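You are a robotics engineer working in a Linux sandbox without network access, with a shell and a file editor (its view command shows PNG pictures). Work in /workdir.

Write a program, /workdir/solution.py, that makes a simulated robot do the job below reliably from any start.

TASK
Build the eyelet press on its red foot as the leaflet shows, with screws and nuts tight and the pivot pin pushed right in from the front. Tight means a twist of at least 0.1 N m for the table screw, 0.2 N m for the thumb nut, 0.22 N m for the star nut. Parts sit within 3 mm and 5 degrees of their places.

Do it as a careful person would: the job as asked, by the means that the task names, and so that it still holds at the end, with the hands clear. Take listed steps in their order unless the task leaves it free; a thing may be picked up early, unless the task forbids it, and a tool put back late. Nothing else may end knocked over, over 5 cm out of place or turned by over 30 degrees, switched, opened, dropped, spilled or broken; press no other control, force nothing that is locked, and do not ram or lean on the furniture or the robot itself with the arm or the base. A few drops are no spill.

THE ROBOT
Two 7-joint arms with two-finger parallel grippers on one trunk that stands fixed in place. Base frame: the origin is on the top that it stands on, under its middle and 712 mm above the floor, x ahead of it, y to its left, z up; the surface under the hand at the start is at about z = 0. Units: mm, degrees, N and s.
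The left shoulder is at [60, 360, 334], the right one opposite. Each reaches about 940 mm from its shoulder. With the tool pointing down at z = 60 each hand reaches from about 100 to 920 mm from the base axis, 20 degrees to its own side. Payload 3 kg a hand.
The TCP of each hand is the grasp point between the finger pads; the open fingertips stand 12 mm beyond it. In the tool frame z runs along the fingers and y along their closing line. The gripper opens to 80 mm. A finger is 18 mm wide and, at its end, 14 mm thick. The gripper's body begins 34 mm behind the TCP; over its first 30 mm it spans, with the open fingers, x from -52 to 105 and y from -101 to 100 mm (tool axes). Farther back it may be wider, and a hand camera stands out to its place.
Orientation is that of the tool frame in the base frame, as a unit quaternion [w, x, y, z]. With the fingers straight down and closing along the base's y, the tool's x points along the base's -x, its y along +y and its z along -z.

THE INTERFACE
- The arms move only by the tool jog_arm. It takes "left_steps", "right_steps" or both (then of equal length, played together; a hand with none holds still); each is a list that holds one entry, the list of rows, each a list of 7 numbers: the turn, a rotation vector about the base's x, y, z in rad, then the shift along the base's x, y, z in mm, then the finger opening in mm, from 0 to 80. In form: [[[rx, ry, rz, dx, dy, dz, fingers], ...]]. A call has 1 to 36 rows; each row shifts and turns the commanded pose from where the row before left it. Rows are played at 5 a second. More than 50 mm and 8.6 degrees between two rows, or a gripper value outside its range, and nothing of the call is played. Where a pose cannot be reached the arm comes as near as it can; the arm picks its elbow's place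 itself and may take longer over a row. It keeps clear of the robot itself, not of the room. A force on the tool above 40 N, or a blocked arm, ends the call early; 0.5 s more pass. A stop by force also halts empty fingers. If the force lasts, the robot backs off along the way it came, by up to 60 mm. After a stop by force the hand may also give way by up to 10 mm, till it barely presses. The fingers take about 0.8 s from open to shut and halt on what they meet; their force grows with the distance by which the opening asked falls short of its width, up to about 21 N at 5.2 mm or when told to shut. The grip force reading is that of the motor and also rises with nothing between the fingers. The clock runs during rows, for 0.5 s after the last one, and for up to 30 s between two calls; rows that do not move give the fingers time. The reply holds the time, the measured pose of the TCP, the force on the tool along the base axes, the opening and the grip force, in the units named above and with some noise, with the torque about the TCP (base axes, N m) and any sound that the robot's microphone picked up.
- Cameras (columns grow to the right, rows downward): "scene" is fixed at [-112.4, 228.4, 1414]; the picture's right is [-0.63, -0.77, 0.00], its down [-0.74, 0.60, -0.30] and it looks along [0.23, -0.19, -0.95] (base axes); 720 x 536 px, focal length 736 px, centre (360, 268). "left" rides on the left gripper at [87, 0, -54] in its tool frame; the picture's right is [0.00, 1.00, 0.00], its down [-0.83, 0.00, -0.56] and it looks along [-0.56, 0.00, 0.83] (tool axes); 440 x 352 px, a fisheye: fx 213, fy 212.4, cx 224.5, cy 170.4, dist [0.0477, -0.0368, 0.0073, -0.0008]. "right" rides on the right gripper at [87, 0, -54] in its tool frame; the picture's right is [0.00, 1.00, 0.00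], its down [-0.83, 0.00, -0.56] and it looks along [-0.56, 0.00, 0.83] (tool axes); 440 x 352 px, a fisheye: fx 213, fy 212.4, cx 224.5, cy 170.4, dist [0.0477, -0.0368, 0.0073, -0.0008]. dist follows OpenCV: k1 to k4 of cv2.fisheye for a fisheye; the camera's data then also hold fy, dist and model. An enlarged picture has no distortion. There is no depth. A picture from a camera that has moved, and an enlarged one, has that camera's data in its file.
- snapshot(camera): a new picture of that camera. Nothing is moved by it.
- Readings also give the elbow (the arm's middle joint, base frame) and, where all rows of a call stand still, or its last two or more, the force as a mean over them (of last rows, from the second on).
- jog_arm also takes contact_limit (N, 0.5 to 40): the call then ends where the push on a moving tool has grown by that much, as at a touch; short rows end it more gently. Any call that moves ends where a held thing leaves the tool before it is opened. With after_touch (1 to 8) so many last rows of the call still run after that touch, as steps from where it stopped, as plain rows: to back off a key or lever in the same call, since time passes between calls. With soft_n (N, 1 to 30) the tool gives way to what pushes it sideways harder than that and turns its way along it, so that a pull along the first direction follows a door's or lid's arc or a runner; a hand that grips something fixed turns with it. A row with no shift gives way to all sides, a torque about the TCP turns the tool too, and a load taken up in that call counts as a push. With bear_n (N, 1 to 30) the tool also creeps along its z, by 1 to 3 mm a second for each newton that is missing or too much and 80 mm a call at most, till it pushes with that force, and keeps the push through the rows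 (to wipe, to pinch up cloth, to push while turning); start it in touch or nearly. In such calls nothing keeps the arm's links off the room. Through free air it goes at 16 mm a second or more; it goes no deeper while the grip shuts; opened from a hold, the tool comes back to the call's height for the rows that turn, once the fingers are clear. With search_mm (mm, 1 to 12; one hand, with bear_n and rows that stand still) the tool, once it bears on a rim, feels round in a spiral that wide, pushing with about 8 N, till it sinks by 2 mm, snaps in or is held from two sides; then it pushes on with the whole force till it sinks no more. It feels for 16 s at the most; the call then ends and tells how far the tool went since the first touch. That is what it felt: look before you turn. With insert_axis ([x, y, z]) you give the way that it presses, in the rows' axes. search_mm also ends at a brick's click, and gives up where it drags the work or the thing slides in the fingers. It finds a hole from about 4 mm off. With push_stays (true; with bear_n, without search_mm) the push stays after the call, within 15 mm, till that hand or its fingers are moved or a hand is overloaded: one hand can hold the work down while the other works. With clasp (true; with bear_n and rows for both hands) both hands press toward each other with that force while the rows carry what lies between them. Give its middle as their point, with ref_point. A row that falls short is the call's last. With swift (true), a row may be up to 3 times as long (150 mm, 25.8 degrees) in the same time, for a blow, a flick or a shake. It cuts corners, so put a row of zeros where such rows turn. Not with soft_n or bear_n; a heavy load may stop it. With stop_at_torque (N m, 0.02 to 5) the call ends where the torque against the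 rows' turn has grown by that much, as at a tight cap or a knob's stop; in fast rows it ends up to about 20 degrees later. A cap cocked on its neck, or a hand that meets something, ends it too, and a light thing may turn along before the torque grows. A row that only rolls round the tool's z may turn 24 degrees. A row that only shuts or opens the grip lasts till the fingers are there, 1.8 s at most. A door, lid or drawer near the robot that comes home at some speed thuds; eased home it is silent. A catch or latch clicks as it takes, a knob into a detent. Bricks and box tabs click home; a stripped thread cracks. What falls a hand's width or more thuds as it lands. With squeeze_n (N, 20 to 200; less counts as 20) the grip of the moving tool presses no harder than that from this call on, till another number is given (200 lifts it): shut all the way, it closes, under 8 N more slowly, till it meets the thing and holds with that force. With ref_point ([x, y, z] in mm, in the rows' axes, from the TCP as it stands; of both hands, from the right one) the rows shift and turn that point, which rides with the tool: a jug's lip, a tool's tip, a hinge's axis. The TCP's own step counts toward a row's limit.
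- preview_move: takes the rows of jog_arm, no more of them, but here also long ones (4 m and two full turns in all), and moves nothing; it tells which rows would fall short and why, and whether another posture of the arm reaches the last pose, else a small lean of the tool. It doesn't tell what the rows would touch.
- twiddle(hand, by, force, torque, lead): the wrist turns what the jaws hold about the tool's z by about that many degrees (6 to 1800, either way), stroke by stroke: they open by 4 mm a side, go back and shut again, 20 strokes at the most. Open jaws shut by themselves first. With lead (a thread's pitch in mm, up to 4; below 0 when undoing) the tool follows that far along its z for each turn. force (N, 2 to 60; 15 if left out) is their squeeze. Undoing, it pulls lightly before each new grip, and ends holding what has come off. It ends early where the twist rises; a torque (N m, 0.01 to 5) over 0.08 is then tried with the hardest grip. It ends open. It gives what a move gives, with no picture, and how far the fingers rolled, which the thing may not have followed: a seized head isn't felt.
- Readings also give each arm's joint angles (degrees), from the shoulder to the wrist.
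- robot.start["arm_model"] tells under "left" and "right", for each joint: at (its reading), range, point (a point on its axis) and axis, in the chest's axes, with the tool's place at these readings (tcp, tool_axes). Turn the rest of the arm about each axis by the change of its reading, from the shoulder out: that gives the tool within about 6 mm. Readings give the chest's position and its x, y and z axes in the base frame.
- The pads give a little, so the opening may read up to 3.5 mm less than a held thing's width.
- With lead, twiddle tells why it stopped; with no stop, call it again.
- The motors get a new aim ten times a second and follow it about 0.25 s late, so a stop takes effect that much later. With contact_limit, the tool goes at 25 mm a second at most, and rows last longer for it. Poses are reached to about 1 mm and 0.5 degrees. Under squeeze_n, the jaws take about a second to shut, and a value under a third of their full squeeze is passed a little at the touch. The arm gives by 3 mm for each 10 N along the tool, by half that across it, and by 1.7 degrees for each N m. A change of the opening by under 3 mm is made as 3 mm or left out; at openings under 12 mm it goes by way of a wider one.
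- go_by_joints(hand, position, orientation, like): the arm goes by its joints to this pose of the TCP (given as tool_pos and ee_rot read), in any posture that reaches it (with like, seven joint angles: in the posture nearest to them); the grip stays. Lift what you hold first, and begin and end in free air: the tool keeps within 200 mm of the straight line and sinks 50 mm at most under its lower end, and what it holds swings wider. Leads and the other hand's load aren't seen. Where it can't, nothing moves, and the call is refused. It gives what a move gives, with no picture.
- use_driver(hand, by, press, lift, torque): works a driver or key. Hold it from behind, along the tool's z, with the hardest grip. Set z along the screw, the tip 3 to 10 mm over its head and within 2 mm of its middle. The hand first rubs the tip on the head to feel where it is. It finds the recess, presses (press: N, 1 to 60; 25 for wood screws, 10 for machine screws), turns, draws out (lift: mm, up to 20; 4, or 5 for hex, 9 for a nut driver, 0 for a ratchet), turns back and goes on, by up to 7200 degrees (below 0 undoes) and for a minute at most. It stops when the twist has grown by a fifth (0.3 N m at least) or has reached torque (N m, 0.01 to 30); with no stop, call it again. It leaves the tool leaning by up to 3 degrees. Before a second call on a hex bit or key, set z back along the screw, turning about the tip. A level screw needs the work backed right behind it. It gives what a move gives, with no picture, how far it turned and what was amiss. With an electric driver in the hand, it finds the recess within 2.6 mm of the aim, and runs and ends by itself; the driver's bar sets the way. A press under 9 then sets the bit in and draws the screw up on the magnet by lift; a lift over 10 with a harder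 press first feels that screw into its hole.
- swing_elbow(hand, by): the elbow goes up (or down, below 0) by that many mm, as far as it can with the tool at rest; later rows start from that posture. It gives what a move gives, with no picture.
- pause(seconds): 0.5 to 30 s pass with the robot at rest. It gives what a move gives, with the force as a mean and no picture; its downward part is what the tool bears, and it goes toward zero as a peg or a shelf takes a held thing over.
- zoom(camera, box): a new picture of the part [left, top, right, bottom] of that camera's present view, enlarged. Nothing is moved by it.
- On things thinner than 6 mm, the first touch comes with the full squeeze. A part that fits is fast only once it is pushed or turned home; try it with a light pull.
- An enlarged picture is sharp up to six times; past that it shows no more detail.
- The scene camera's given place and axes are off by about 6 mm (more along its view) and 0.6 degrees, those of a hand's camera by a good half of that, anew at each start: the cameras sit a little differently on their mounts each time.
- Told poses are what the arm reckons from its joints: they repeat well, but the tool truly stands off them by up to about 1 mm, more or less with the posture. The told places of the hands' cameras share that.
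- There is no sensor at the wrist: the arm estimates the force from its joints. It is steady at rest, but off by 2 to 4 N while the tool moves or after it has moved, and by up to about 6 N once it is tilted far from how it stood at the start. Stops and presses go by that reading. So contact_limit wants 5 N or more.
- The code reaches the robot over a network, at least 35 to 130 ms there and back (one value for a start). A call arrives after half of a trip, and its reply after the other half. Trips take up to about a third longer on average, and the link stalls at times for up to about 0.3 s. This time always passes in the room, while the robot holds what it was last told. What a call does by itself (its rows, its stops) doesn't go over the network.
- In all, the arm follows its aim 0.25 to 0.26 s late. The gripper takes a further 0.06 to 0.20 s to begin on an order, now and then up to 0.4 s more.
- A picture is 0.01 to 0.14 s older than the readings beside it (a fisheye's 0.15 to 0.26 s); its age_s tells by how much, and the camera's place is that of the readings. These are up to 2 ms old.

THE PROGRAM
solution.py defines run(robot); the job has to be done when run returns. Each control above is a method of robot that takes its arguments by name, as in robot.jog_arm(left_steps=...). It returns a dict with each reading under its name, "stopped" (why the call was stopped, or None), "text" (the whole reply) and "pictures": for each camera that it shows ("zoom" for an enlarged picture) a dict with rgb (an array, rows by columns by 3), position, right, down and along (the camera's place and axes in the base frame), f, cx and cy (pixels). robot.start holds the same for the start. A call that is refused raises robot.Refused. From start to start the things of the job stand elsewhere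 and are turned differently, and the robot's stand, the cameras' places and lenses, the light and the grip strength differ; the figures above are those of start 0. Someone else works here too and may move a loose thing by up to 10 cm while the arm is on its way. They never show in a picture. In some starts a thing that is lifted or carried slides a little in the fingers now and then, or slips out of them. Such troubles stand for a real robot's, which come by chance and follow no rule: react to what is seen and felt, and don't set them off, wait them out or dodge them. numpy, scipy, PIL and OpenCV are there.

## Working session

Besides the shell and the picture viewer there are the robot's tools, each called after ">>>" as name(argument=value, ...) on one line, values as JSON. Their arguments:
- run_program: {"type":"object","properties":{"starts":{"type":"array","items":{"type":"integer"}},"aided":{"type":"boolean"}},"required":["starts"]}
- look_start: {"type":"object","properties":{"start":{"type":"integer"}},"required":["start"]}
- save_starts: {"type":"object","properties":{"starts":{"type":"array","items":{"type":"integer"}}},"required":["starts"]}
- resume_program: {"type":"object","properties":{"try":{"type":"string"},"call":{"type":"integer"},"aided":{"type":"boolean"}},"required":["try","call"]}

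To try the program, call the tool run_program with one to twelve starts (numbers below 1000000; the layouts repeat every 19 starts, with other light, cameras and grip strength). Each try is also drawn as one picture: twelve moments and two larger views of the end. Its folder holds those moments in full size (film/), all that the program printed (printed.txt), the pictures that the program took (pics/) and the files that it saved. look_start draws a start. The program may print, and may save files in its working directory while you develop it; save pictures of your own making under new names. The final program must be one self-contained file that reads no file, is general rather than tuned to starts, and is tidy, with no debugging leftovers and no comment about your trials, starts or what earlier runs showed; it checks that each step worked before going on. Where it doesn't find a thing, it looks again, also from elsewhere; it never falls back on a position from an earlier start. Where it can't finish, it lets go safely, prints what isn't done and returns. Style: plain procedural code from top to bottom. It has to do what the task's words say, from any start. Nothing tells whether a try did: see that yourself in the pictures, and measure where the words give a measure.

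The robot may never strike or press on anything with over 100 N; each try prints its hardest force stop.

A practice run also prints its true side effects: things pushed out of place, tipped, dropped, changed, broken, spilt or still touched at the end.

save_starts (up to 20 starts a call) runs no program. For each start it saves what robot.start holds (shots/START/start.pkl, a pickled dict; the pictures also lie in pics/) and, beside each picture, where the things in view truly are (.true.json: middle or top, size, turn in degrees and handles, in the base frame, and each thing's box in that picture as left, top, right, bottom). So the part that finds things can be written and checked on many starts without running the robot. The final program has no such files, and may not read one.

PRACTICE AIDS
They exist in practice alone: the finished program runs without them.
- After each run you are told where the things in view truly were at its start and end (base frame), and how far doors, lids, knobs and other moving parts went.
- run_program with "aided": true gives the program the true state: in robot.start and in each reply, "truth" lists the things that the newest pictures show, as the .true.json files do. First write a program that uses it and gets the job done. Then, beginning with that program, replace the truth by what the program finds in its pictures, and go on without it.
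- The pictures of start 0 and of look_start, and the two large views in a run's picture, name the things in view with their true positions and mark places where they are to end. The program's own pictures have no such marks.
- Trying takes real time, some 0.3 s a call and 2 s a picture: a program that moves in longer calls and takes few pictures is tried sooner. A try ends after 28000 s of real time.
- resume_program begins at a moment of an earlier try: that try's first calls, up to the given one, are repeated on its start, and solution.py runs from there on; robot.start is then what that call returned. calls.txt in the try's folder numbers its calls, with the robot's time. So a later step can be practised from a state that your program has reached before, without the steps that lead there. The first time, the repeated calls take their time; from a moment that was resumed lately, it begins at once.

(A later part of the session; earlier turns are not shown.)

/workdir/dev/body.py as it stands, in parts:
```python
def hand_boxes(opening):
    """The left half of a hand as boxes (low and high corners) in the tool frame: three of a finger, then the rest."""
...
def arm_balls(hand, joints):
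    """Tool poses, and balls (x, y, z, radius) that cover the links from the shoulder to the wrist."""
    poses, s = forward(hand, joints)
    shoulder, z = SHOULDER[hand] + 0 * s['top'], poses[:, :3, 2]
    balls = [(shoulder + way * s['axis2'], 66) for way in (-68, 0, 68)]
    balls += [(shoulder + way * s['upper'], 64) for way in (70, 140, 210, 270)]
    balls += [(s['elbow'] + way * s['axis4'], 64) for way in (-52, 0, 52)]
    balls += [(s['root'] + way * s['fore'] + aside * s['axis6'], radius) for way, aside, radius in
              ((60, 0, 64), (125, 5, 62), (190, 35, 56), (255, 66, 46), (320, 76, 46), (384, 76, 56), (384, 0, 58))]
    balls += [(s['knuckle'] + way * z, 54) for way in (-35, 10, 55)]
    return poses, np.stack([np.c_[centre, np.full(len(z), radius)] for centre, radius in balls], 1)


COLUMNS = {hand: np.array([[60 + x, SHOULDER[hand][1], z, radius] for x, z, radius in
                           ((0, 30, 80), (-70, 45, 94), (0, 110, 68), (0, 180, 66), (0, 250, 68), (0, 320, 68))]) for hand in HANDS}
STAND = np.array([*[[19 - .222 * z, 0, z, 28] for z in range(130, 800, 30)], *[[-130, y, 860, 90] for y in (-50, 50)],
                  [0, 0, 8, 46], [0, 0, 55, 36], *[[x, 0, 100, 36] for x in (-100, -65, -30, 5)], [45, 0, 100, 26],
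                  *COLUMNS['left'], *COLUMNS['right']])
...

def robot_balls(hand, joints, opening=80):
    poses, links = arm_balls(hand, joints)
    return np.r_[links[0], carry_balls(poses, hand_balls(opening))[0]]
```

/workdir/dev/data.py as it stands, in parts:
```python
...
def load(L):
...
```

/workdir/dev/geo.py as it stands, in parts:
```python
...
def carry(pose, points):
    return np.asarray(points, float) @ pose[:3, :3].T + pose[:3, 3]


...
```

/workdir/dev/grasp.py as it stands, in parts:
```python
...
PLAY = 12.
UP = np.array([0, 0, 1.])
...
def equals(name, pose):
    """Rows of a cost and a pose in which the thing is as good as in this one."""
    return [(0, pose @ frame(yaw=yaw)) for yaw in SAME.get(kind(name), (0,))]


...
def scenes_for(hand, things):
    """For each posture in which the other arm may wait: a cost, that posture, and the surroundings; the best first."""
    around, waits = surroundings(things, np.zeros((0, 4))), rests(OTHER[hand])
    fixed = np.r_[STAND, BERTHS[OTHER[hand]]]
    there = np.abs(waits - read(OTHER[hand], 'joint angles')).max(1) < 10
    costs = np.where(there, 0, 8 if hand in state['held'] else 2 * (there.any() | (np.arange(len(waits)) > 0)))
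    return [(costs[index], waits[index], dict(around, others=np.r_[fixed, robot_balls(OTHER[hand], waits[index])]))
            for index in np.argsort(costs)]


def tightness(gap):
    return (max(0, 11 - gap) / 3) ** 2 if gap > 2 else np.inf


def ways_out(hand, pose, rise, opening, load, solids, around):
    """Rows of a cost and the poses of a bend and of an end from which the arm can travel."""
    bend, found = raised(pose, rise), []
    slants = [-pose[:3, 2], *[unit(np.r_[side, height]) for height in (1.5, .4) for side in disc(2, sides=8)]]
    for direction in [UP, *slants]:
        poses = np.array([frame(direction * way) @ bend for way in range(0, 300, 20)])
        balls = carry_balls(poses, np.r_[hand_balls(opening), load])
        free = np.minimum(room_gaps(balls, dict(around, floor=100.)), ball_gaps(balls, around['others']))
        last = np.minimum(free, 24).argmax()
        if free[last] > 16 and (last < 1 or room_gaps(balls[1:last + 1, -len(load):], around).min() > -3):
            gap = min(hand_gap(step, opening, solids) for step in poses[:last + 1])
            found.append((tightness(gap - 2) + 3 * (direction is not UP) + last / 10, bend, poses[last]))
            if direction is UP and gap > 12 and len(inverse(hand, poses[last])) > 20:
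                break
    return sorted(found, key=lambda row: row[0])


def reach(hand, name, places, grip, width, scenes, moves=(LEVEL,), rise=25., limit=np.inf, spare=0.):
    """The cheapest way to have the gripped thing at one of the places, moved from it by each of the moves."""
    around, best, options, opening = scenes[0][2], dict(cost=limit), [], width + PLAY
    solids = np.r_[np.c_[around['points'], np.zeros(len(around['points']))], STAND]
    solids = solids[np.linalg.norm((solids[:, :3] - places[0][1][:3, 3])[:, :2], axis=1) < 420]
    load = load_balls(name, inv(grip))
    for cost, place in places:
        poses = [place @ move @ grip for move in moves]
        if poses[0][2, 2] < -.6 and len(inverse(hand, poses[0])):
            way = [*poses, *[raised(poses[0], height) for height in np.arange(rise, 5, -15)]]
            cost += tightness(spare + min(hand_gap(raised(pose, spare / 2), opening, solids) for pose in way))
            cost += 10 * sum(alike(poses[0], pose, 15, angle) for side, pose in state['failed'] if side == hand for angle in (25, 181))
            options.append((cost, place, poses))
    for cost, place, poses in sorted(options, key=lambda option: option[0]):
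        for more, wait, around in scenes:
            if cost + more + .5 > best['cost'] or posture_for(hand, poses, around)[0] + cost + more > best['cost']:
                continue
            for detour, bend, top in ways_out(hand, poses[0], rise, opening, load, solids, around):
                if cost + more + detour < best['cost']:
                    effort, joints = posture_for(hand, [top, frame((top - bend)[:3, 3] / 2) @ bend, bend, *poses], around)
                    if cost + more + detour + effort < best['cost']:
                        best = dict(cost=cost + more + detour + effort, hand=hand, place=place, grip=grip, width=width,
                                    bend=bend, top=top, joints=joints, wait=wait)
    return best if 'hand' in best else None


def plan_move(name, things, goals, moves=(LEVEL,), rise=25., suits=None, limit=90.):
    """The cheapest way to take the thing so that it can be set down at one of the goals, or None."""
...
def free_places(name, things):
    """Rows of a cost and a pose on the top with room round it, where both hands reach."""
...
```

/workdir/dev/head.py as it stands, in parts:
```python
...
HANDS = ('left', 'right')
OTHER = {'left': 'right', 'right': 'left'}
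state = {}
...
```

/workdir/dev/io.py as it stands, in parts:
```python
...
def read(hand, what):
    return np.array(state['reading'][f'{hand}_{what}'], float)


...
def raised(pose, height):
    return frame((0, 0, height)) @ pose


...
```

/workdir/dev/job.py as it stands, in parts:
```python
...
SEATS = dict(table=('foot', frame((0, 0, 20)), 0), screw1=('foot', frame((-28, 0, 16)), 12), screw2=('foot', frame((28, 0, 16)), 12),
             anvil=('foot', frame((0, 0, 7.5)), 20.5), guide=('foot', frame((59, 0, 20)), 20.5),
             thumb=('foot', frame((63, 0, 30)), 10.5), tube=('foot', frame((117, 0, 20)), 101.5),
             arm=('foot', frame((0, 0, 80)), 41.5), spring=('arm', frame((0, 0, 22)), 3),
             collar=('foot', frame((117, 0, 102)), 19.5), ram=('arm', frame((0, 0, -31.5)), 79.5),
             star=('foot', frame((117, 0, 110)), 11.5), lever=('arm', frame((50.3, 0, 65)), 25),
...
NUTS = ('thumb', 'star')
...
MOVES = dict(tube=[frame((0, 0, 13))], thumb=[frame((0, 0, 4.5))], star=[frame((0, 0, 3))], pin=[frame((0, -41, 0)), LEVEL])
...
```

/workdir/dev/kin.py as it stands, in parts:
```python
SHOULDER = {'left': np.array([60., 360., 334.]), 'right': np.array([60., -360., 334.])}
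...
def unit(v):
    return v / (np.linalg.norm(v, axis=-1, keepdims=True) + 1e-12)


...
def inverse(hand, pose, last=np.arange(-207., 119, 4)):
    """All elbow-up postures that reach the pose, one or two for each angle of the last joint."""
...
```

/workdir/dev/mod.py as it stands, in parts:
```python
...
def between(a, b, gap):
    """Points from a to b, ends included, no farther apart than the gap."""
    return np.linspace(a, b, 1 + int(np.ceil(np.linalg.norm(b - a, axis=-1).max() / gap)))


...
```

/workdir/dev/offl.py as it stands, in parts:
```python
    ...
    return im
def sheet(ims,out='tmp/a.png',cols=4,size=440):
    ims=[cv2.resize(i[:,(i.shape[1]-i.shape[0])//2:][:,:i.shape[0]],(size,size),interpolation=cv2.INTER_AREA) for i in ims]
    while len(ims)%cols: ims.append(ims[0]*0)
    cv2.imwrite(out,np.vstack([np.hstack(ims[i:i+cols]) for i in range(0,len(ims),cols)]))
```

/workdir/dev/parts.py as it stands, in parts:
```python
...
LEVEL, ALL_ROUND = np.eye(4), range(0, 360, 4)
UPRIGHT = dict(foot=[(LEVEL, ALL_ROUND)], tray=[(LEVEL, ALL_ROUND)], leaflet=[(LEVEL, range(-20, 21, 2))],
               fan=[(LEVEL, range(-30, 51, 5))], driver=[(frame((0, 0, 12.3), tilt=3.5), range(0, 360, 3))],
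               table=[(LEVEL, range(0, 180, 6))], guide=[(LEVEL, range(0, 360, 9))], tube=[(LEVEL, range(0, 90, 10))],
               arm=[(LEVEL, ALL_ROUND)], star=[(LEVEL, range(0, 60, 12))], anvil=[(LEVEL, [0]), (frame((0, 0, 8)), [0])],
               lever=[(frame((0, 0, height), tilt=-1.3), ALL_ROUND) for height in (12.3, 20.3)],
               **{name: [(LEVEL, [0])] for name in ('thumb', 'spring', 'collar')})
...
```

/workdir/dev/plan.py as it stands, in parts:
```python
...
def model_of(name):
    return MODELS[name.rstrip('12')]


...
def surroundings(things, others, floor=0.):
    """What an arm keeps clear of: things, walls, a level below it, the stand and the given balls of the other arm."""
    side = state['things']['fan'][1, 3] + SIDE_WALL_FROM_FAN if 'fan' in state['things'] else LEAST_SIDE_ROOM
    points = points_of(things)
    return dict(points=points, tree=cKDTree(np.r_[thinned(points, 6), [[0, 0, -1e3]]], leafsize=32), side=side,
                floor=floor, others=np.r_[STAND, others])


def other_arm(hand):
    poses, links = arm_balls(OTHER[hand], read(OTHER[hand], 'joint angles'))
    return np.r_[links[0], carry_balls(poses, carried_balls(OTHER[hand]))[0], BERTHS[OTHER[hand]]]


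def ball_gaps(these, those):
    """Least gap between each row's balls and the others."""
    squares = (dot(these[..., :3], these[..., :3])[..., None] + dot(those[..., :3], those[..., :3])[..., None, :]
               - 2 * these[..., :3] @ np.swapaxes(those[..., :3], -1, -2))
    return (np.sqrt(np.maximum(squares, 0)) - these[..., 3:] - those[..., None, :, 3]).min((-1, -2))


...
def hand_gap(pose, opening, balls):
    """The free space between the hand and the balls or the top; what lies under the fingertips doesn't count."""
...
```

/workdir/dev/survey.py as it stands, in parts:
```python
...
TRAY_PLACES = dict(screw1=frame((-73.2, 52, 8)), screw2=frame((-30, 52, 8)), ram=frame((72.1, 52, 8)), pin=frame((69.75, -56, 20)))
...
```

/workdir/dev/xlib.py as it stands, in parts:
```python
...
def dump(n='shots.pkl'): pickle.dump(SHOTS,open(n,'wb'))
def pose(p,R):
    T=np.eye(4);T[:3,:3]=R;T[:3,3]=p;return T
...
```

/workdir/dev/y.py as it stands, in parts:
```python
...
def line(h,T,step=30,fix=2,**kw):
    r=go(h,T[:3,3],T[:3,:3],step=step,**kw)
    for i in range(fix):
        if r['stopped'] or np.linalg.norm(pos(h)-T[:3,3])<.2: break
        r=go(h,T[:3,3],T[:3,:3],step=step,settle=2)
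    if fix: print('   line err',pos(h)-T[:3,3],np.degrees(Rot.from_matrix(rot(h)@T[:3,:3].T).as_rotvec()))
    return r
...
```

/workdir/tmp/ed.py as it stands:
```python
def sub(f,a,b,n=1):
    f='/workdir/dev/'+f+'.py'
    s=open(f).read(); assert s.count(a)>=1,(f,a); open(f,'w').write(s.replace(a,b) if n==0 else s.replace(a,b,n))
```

>>> resume_program(try="032_start4", call=136)

```text
start 4: the program ran to its end; ended at 364 s after 436 calls; force stops 0; side effects: none; picture: runs/033_start4/film.png
truly, at the start (base frame, mm): press table middle [275.0, 195.0, 4.0], turned -60.0 degrees; eyelet anvil middle [207.0, -313.0, 17.0], turned 180.0 degrees; edge guide middle [178.0, 241.0, 9.0], turned 79.0 degrees; spacer tube middle [84.0, 202.0, 30.0], turned -122.0 degrees; press arm middle [410.0, 182.0, 39.0], turned -88.0 degrees; clamp collar middle [233.0, 330.0, 4.0], turned 92.0 degrees; return spring middle [265.0, 425.0, 13.0], turned -92.0 degrees; press ram middle [388.0, -269.0, 52.0], turned -89.0 degrees; press lever middle [403.0, -412.0, 11.0], turned 173.0 degrees; pivot pin middle [292.0, -268.0, 20.0], turned -89.0 degrees; table screw middle [387.0, -124.0, 19.0], turned -89.0 degrees; table screw middle [387.0, -167.0, 19.0], turned -89.0 degrees; thumb nut middle [166.0, -115.0, 8.0], turned -59.0 degrees; star nut middle [160.0, -180.0, 8.0], turned -79.0 degrees; desk fan vanes middle [414.0, 443.0, 265.0], turned to 0.0 degrees (shut 0.0, open 180.0); leaflet middle [573.0, -43.0, 133.0], turned -88.0 degrees
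truly, at the end (base frame, mm): press table middle [275.0, 195.0, 4.0], turned -60.0 degrees; eyelet anvil middle [207.0, -313.0, 17.0], turned 180.0 degrees; edge guide middle [178.0, 241.0, 9.0], turned 79.0 degrees; spacer tube middle [84.0, 202.0, 30.0], turned -122.0 degrees; press arm middle [410.0, 182.0, 39.0], turned -88.0 degrees; clamp collar middle [233.0, 330.0, 4.0], turned 92.0 degrees; return spring middle [265.0, 425.0, 13.0], turned -92.0 degrees; press ram middle [388.0, -269.0, 52.0], turned -89.0 degrees; press lever middle [403.0, -412.0, 11.0], turned 173.0 degrees; pivot pin middle [292.0, -268.0, 20.0], turned -89.0 degrees; table screw middle [387.0, -124.0, 19.0], turned -89.0 degrees; table screw middle [387.0, -167.0, 19.0], turned -89.0 degrees; thumb nut middle [166.0, -115.0, 8.0], turned -59.0 degrees; star nut middle [160.0, -180.0, 8.0], turned -79.0 degrees; parts holder middle [336.0, -198.0, 18.0], turned -89.0 degrees; cross screwdriver middle [179.0, 28.0, 15.0], turned -65.0 degrees
truly, parts that move: desk fan vanes turns from 0 (shut) to 180 (open) degrees: 0 at the start, 0 to 0 on the way, 0 at the end
320
```

```bash
cd /workdir && python - <<'E'
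import pickle,re,collections
P=pickle.load(open('runs/033_start4/probe.pkl','rb'))
for p in P[:4]: print('\n'.join(l for l in p['text'].split('\n') if not l.startswith(('left_','right_','chest','clock')))[:900],'\n--')
c=collections.Counter()
for p in P:
    for m in set(re.findall(r'row \d+: ([^;]*);',p['text'])): c[re.sub(r'\d+','N',m)]+=1
print(c)
E
```

```text
right hand would fall short: row 25, 26, 27, 28, 29, 30, 31, 32, 33, 34, 35, 36 (row 25: the arm would meet the robot's body; short by 6.0 mm and 0.0 degrees; no clear posture reaches the last pose from here) 
--
right hand would fall short: row 11, 12, 13, 14, 15, 16, 17, 18, 19, 20, 21, 22, 23, 24, 25, 26, 27, 28, 29, 30, 31, 32, 33, 34, 35, 36 (row 11: the arm would meet the robot's body; short by 3.0 mm and 0.0 degrees; no clear posture reaches the last pose from here) 
--
right hand would fall short: row 35, 36 (row 35: the arm would meet the robot's body; short by 4.0 mm and 0.0 degrees; no clear posture reaches the last pose from here; it does with the tool turned by [-5.0, 9.0, 11.0] degrees about the base axes) 
--
right hand would fall short: row 34, 35, 36 (row 34: the arm would meet the robot's body; short by 6.0 mm and 0.0 degrees; no clear posture reaches the last pose from here; it does with the tool turned by [-10.0, 19.0, 21.0] degrees about the base axes) 
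--
Counter({"the arm would meet the robot's body": 187, 'the arm would meet the other arm': 54, 'joint N, N at its end (N is at the shoulder)': 20, 'joint N at its end (N is at the shoulder)': 20, 'joint N, N, N at its end (N is at the shoulder)': 3})
```

```bash
cd /workdir && cat > tmp/probe.py <<'E'
exec(open('dev/offl.py').read())
import re
P=pickle.load(open('runs/033_start4/probe.pkl','rb'));S=[]
for p in P:
    m=re.search(r'\(row (\d+): ([^;]*); short by ([\d.]+) mm and ([\d.]+)',p['text'])
    k=int(m[1]) if m else 37
    if k<=2: continue
    R=np.array(p['rows'])[:,3:6];way=p['T'][:3,3]+np.cumsum(R,0)
    end=way[min(k,36)-1]-(unit(R[-1])*float(m[3]) if m else 0)
    q=p['q'];ok=True
    for pt in [*between(p['T'][:3,3],way[0],25),*between(way[0],end,25)]:
        T=p['T'].copy();T[:3,3]=pt;o=inverse(p['hand'],T,np.arange(-207.,119,1))
        if not len(o): ok=False;break
        q=o[np.linalg.norm(o-q,axis=1).argmin()]
    if ok: S.append(dict(hand=p['hand'],T=T,q=q,why=m[2][:24] if m else 'free',other=p['other']))
pickle.dump(S,open('tmp/probe_s.pkl','wb'))
names=['sh']*3+['up']*4+['el']*3+['f%d'%i for i in range(7)]+['w%d'%i for i in range(3)]+['fing']*4+['body']*12+['back','arm','cam','flange']
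rows=[]
for s in S:
    B=robot_balls(s['hand'],s['q'],50);O=np.r_[STAND,robot_balls(OTHER[s['hand']],s['other'])]
    G=np.linalg.norm(B[7:,None,:3]-O[:,:3],axis=2)-B[7:,3:]-O[:,3]
    i,j=np.unravel_index(G.argmin(),G.shape)
    own='own' if O[j,1]*SHOULDER[s['hand']][1]>1e5 else 'oth' if abs(O[j,1])>250 else 'mid'
    rows.append((s['why'][-8:],own,tuple(O[j].round().astype(int).tolist()),names[7+i],round(G.min())))
import collections
D=collections.defaultdict(list)
for r in rows:
    if r[0]!='free' and 'end' not in r[0]: D[r[:3]].append('%s:%d'%r[3:])
for k in sorted(D): print(k,' '.join(sorted(D[k])))
print('free',sorted(r[4] for r in rows if r[0]=='free'))
E
OMP_NUM_THREADS=1 python tmp/probe.py
```

```text
('et the o', 'oth', (60, -360, 30, 80)) fing:27
('et the o', 'oth', (107, -311, 334, 66)) body:-3 body:12 body:12 body:15 body:15 body:21 body:5 body:8 cam:12 cam:6 w0:-1 w0:-2 w0:5 w1:2 w1:8
('et the o', 'oth', (107, 311, 334, 66)) back:14 back:17 back:9 body:11 body:11 body:12 body:12 body:13 body:15 body:28 body:4 body:6 body:7 cam:14 cam:18 cam:2 cam:27 cam:8 f4:-30 f4:-30 f5:-16 f5:-25 f5:-26 f5:-7 f5:10 f5:13 f5:20 w0:-1 w0:0 w0:13 w0:5 w0:6 w1:15
('et the r', 'mid', (-96, 0, 520, 28)) f3:-11
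('et the r', 'mid', (-90, 0, 490, 28)) el:17 el:32 el:6 f0:-16 f0:6
('et the r', 'mid', (-83, 0, 460, 28)) f0:1
('et the r', 'mid', (-76, 0, 430, 28)) w0:-17
('et the r', 'mid', (-70, 0, 400, 28)) el:-8 f0:-11 f0:-19 f0:-9 f5:-31 w0:-18
('et the r', 'mid', (-63, 0, 370, 28)) f3:-14
('et the r', 'mid', (-50, 0, 310, 28)) body:-10 body:-13 body:-8 f5:-8 f6:42
('et the r', 'mid', (-43, 0, 280, 28)) body:-15 cam:-11 f5:-20 f5:-23 f5:-9 fing:5 w0:-15 w0:-17
('et the r', 'mid', (-36, 0, 250, 28)) body:-16 f5:-36 f5:-8 f6:19
('et the r', 'mid', (-30, 0, 220, 28)) cam:-18 f5:-21 f5:-37
('et the r', 'mid', (-23, 0, 190, 28)) f6:-9 f6:19 fing:-1 fing:2 fing:3 fing:4
('et the r', 'mid', (-17, 0, 160, 28)) body:-13 body:-13 body:-15
('et the r', 'mid', (-10, 0, 130, 28)) cam:-16 cam:-20
('et the r', 'mid', (5, 0, 100, 36)) body:-13 cam:-22 cam:-25 cam:-28 fing:-19
('et the r', 'mid', (45, 0, 100, 26)) arm:-18 back:-25 back:-27 back:-30 back:-31 back:-7 back:0 back:6 body:-12 body:-14 body:-19 body:-20 body:-20 body:-21 body:-22 body:-25 body:-26 body:-27 body:-32 body:-32 body:-41 body:-43 body:-9 cam:-1 cam:-10 cam:-17 cam:-18 cam:-19 cam:-23 cam:-31 cam:-32 cam:3 fing:-17 fing:-3 fing:-4 fing:12 fing:2 fing:3 w1:-15
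('et the r', 'oth', (60, -360, 30, 80)) body:24 body:26 body:26 body:29 fing:35
('et the r', 'oth', (60, -360, 110, 68)) cam:30
('et the r', 'oth', (60, -360, 180, 66)) body:34
('et the r', 'oth', (60, 360, 30, 80)) body:21 body:22 body:22 body:23 body:24 fing:27 fing:28
('et the r', 'oth', (60, 360, 110, 68)) cam:27 cam:28 cam:29 cam:29
('et the r', 'oth', (60, 360, 250, 68)) f5:13
('et the r', 'oth', (107, -311, 334, 66)) f5:19 f6:38 w0:20 w0:22 w0:22 w0:29
('et the r', 'oth', (107, 311, 334, 66)) f4:-12 f4:15 f5:-1 f5:-1 f5:-18 f5:-28 f5:0 f5:14 f5:20 w0:23 w0:5
('et the r', 'own', (-10, -360, 45, 94)) body:-4 body:19 body:20
('et the r', 'own', (-10, 360, 45, 94)) body:13
('et the r', 'own', (60, -360, 30, 80)) body:18 body:19 body:21 body:23 body:23 body:24 body:33 cam:28 fing:33
('et the r', 'own', (60, -360, 110, 68)) body:29 body:32 cam:27 cam:30 cam:32
('et the r', 'own', (60, -360, 180, 66)) body:33 body:33 cam:21
('et the r', 'own', (60, -360, 250, 68)) cam:2 f5:17 f5:32 w0:48
('et the r', 'own', (60, -360, 320, 68)) body:0 body:11 body:23 body:7 cam:-6 cam:3 f4:41 f4:47
('et the r', 'own', (60, 360, 30, 80)) back:29 body:24 body:26 body:26 cam:23
('et the r', 'own', (60, 360, 110, 68)) back:31 cam:28 cam:29 cam:46
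('et the r', 'own', (60, 360, 180, 66)) cam:28
('et the r', 'own', (60, 360, 250, 68)) f5:-10 f5:21 f5:6 f6:57 w0:17
('et the r', 'own', (60, 360, 320, 68)) body:12 body:20 cam:-3 f4:18 f6:87
('nd (1 is', 'mid', (-96, 0, 520, 28)) el:28 f0:59 f0:92
('nd (1 is', 'mid', (-76, 0, 430, 28)) f0:11
('nd (1 is', 'mid', (-70, 0, 400, 28)) f0:-12
('nd (1 is', 'mid', (-63, 0, 370, 28)) f1:30
('nd (1 is', 'mid', (-56, 0, 340, 28)) f3:-9
('nd (1 is', 'mid', (45, 0, 100, 26)) body:34
('nd (1 is', 'own', (60, -360, 110, 68)) body:69 cam:33
('nd (1 is', 'own', (60, -360, 180, 66)) body:89
('nd (1 is', 'own', (60, -360, 250, 68)) body:109
('nd (1 is', 'own', (60, -360, 320, 68)) body:26 f4:10 f6:91
('nd (1 is', 'own', (60, 360, 180, 66)) cam:79
('nd (1 is', 'own', (60, 360, 250, 68)) f5:-2 f5:6
free [-60, -26, -19, -13, -12, -12, -11, -10, -8, -7, -5, 0, 4, 4, 4, 7, 7, 8, 10, 15, 16, 18, 20, 23, 26, 29, 31, 32, 33, 34, 35, 35, 36, 37, 39, 48]
```

```bash
cd /workdir && cat > tmp/probe2.py <<'E'
exec(open('dev/offl.py').read())
S=pickle.load(open('tmp/probe_s.pkl','rb'));import collections
D=collections.defaultdict(list)
for s in S:
    if 'et the r' not in s['why'] : continue
    O=np.r_[COLUMNS['left'],COLUMNS['right']]
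    local=(O[:,:3]-s['T'][:3,3])@s['T'][:3,:3];local[:,1]=abs(local[:,1])
    G=np.array([np.linalg.norm(np.maximum(np.maximum(lo-local,local-hi),0),axis=1)-O[:,3] for lo,hi in hand_boxes(50)])
    i,j=np.unravel_index(G.argmin(),G.shape)
    if G.min()<48: D[j%6].append('%d:%.0f'%(i,G.min()))
for k in sorted(D): print(COLUMNS['left'][k],' '.join(sorted(D[k])))
E
OMP_NUM_THREADS=1 python tmp/probe2.py; python - <<'E'
import pickle,numpy as np
L=pickle.load(open('/workdir/tmp/layouts.pkl','rb'))
for k in sorted(L):
    print(k,' '.join('%s(%.0f,%.0f)%.0f'%(n,*T[:2,3],min(np.hypot(T[0,3]-60,T[1,3]-s*360) for s in(1,-1))) for n,T in L[k].items() if min(np.hypot(T[0,3]-60,T[1,3]-s*360) for s in(1,-1))<185))
E
```

```text
[ 60. 360.  30.  80.] 0:27 0:28 0:32 0:33 0:35 3:17 3:18 3:19 3:19 3:19 3:19 3:20 3:20 3:21 3:22 3:22 3:23 3:23 3:23 3:24 3:24 3:25 3:25 3:26 3:27 3:27 3:27 3:27 3:28 3:29 3:29 3:30 3:34 4:29 4:33 7:29 7:33 7:36 7:36 7:37
[-10. 360.  45.  94.] 3:17 3:2 3:20 3:32 3:33
[ 60. 360. 110.  68.] 3:26 3:27 3:30 3:30 3:31 3:32 3:34 3:47 4:37 7:28 7:28 7:28 7:28 7:28 7:29 7:29 7:30 7:31 7:33 7:34 7:35 7:35 7:36 7:38 8:32
[ 60. 360. 180.  66.] 3:27 3:29 3:32 3:41 4:38 7:20 7:30 7:33
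[ 60. 360. 250.  68.] 3:39 7:7
[ 60. 360. 320.  68.] 3:-5 3:26 3:3 3:32 3:6 3:9 7:-3 7:-6 7:5
0 table(210,265)178 thumb(187,-267)157 star(186,-352)126
1 table(182,279)146 star(218,-268)183
2 anvil(236,-392)179 spring(176,242)165 star(101,-214)152
3 table(217,315)163 spring(167,212)183 thumb(161,-224)169 star(170,-286)133
4 anvil(207,-313)154 guide(178,242)167 tube(84,202)160 collar(232,330)175
5 anvil(163,-253)149 collar(160,268)136 star(224,-362)164
6 star(105,-210)157
7 spring(185,238)175 thumb(109,-228)141 star(218,-350)158
8 guide(84,234)128 thumb(204,-245)184 star(170,-330)114
9 anvil(140,-246)139 tube(177,234)172 star(181,-307)132
10 guide(85,208)154
11 collar(240,389)182 spring(193,249)173
12 tube(81,209)152 thumb(201,-249)179 star(176,-354)116
13 spring(200,274)164 thumb(190,-249)171 star(214,-381)155
14 guide(112,223)147 collar(187,334)130 star(122,-215)158
15 collar(121,234)140 star(211,-287)168
16 guide(224,393)167 collar(83,468)110 spring(211,324)155
17 driver(198,-301)150 star(160,-457)139
18 guide(182,252)163 star(159,-238)157
```

```bash
cd /workdir && python - <<'E'
import sys; sys.path.insert(0,'tmp')
from ed import sub
s=open('dev/body.py').read()
a=s.index('COLUMNS = {');b=s.index('def robot_balls')
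s=s[:a]+'''COLUMNS = np.array([[60 + x, side * 360, z, radius] for side in (1, -1) for x, z, radius in
                    ((0, 30, 80), (-70, 45, 94), (0, 110, 68), (0, 180, 66), (0, 250, 68))])
STAND = np.array([*[[19 - .222 * z, 0, z, 28] for z in range(130, 800, 30)], *[[-130, y, 860, 90] for y in (-50, 50)],
                  [0, 0, 8, 46], [0, 0, 55, 36], *[[x, 0, 100, 36] for x in (-100, -65, -30, 5)], [45, 0, 100, 26], *COLUMNS])
# The robot keeps its hands some way off the arms' columns.
BERTHS = COLUMNS + [0, 0, 0, 22]


'''+s[b:]
s=s.replace("(shoulder + way * s['axis2'], 66)","(shoulder + way * s['axis2'], 82)")
open('dev/body.py','w').write(s)
sub('plan',"[0], BERTHS[OTHER[hand]]]","[0]]")
sub('plan',"others=np.r_[STAND, others])","others=np.r_[STAND, BERTHS, others])")
sub('grasp',"dict(around, others=np.r_[fixed, robot_balls","dict(around, others=np.r_[around['others'], robot_balls")
sub('grasp',"    fixed = np.r_[STAND, BERTHS[OTHER[hand]]]\n","")
sub('grasp','''def tightness(gap):
    return (max(0, 11 - gap) / 3) ** 2 if gap > 2 else np.inf
''','''def tightness(poses, opening, solids, spare):
    """The cost of how near the hand comes to things, and to the columns, in these poses."""
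    gap = spare + min(hand_gap(pose, opening, solids) for pose in poses)
    if gap < 2:
        return np.inf
    near = [pose for pose in poses if ball_gaps(np.r_[pose[:3, 3], 0][None], BERTHS) < 170]
    return (max(0, 11 - gap) / 3) ** 2 + 1.5 * (15 - min([15] + [hand_gap(raised(pose, 100), opening, BERTHS + [0, 0, 100, 0]) for pose in near]))
''')
sub('grasp','''            gap = min(hand_gap(step, opening, solids) for step in poses[:last + 1])
            found.append((tightness(gap - 2) + 3 * (direction is not UP) + last / 10, bend, poses[last]))
            if direction is UP and gap > 12 and len(inverse(hand, poses[last])) > 20:''','''            cost = tightness(poses[:last + 1], opening, solids, -2)
            found.append((cost + 3 * (direction is not UP) + last / 10, bend, poses[last]))
            if direction is UP and cost < .2 and len(inverse(hand, poses[last])) > 20:''')
sub('grasp',"cost += tightness(spare + min(hand_gap(raised(pose, spare / 2), opening, solids) for pose in way))","cost += tightness([raised(pose, spare / 2) for pose in way], opening, solids, spare)")
E
cat > tmp/plantest.py <<'E'
exec(open('dev/offl.py').read())
LAY=pickle.load(open('tmp/layouts.pkl','rb'))
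def colgap(T,op):
    local=(COLUMNS[:,:3]-T[:3,3])@T[:3,:3];local[:,1]=abs(local[:,1])
    return min((np.linalg.norm(np.maximum(np.maximum(lo-local,local-hi),0),axis=1)-COLUMNS[:,3]).min() for lo,hi in hand_boxes(op))
def desc(p):
    if not p: return 'NONE'
    g=p['grip'];c=colgap(p['place']@g,p['width']+PLAY)
    return '%s%d:%.0f'%(p['hand'][0],round(np.degrees(np.arcsin(g[2,0]))),p['total'])+('~' if abs((p['top']-p['bend'])[:2,3]).max()>1 else '')+(' col%.0f'%c if c<37 else '')
for L in map(int,sys.argv[1:]):
    state.clear();state.update(things=dict(LAY[L]),held={},reading={h+'_joint angles':[-45,-30,0,115,0,95,0] for h in HANDS},failed=[]);th=state['things'];t=time.time();row=[]
    for n,(base,seat,entry) in SEATS.items():
        if n=='anvil':
            p=plan_move('driver',th,equals('driver',th['driver']),suits=leaves_rear_free)
            if not p or p['total']>22 or 'col' in desc(p): row.append('driver '+desc(p))
        goal=th[base]@seat;moves=MOVES.get(n,[LEVEL])
        p=plan_move(n,th,equals(n,goal),moves,25 if n=='pin' else max(25,entry+6)-moves[0][2,3],upright if n in NUTS else None)
        if not p or p['total']>25 or 'col' in desc(p):
            row.append(n+' '+desc(p)+(' <aside '+desc(plan_move(n,th,free_places(n,th)))+' at %.0f %.0f>'%tuple(th[n][:2,3]) if n in UPRIGHT else ''))
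        th[n]=goal
    print(L,'%.0fs'%(time.time()-t),' | '.join(row),flush=True)
E
export OMP_NUM_THREADS=1; (python tmp/plantest.py 0 1 2 3 4 5 6 7 8 > tmp/p1.txt 2>&1 &  python tmp/plantest.py 9 10 11 12 13 14 15 16 17 18 > tmp/p2.txt 2>&1; wait); cat tmp/p1.txt tmp/p2.txt
```

```text
Still running in the background as job /tmp/bash_jobs.1000/5b9beabfcf88 (pid 7122).
```

```bash
cd /workdir && cat tmp/p1.txt tmp/p2.txt
```

```text
0 120s thumb l0:19 col30 <aside l-15:12 at 187 -267> | star NONE <aside l45:77~ col17 at 186 -352> | pin r0:41
1 86s table r45:27~ col35 <aside r-15:26~ col32 at 182 279> | tube NONE <aside NONE at 544 240>
2 127s table l15:41~ <aside r0:42~ col32 at 32 171> | spring r0:7 col37 <aside r0:8 col37 at 176 242> | star NONE <aside l-15:12~ at 101 -214>
3 143s star NONE <aside l-30:27 at 170 -286> | lever NONE <aside r15:36 at 411 -169> | pin r0:33~
4 190s guide r-15:83~ col14 <aside r0:14 col37 at 178 242> | tube r30:14 col37 <aside r30:16 col37 at 84 202> | spring l15:29~ <aside l15:27~ at 265 425>
5 199s collar r-30:37 <aside r-30:29 at 160 268> | star l0:12 col34 <aside l-15:15 at 224 -362> | lever NONE <aside NONE at 404 -82>
6 140s collar r-15:16~ col37 <aside r0:9 at 261 303> | star l0:26~ col28 <aside l-15:15 at 105 -210>
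7 143s table NONE <aside NONE at 306 123> | guide r-15:31~ <aside r15:19~ at 462 155> | thumb NONE <aside l-30:19 at 109 -228> | star l0:23 col29 <aside l-15:16 at 218 -350> | pin r0:41~
8 83s guide NONE <aside r-30:40~ col36 at 84 234> | star NONE <aside NONE at 170 -330>
9 154s anvil l-15:24 col34 <aside l-30:20 at 140 -246> | guide NONE <aside r0:5 at 175 153> | collar r15:15 col37 <aside r15:13 col37 at 269 357> | star NONE <aside l-15:61 col23 at 181 -307>
10 78s guide NONE <aside r-15:21~ at 85 208>
11 81s 
12 161s guide r0:27~ <aside r0:7~ at 281 237> | star NONE <aside NONE at 176 -354> | pin r0:41~
13 165s spring r0:9 col36 <aside r0:10 col36 at 200 274> | star l0:33 col26 <aside l-15:16 at 214 -381> | pin r0:41
14 141s table NONE <aside NONE at 297 180> | guide NONE <aside r30:63~ col21 at 112 223> | collar r-30:43 col36 <aside r-30:41 col36 at 187 334> | star r0:62~ col28 <aside l-15:11 at 122 -215>
15 130s table r45:28 <aside r30:34 at 303 131> | collar r-15:32~ col29 <aside r-15:28~ col29 at 121 234>
16 93s guide NONE <aside NONE at 224 393> | collar NONE <aside NONE at 83 468>
17 97s driver NONE | guide NONE <aside r15:22 at 504 -76> | thumb r0:43~ <aside r30:15 at 316 -424> | arm l15:26~ <aside r0:6 at 399 -20> | collar NONE <aside NONE at 81 -5> | star NONE <aside r45:46~ col29 at 160 -457> | pin r15:57
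18 112s guide NONE <aside r-15:13 at 182 252> | star l0:24~ col29 <aside l-15:10 at 159 -238> | lever NONE <aside l45:44 at 405 -201> | pin r0:37~
```

```bash
cd /workdir && cat > tmp/top.py <<'E'
exec(open('dev/offl.py').read())
LAY=pickle.load(open('tmp/layouts.pkl','rb'));ims=[]
for L in map(int,sys.argv[1:]):
    k=.62;im=np.full((int(800*k),int(1300*k),3),255,np.uint8);px=lambda p:(int((650-p[1])*k),int((720-p[0])*k))
    for b in STAND: cv2.circle(im,px(b),int(b[3]*k),(200,200,200),1)
    for n,T in LAY[L].items():
        P=carry(T,model_of(n)['skin'])
        for p in P[np.argsort(P[:,2])]:
            cv2.circle(im,px(p),0,(255,190,150) if p[2]>110 else (0,0,220) if p[2]>35 else (60,60,60),-1)
    for n,T in LAY[L].items():
        if n not in TRAY_PLACES: cv2.putText(im,n,px(T[:3,3]+[14,-16,0]),0,.4,(0,130,0),1)
    cv2.line(im,px((695,650)),px((695,-650)),0);cv2.putText(im,str(L),(5,40),0,.8,0,2);ims.append(im)
while len(ims)%2: ims.append(ims[0]*0)
cv2.imwrite('tmp/a.png',np.vstack([np.hstack(ims[i:i+2]) for i in range(0,len(ims),2)]))
E
python tmp/top.py 1 7 8 14 16 17
```

```text
(no output)
```

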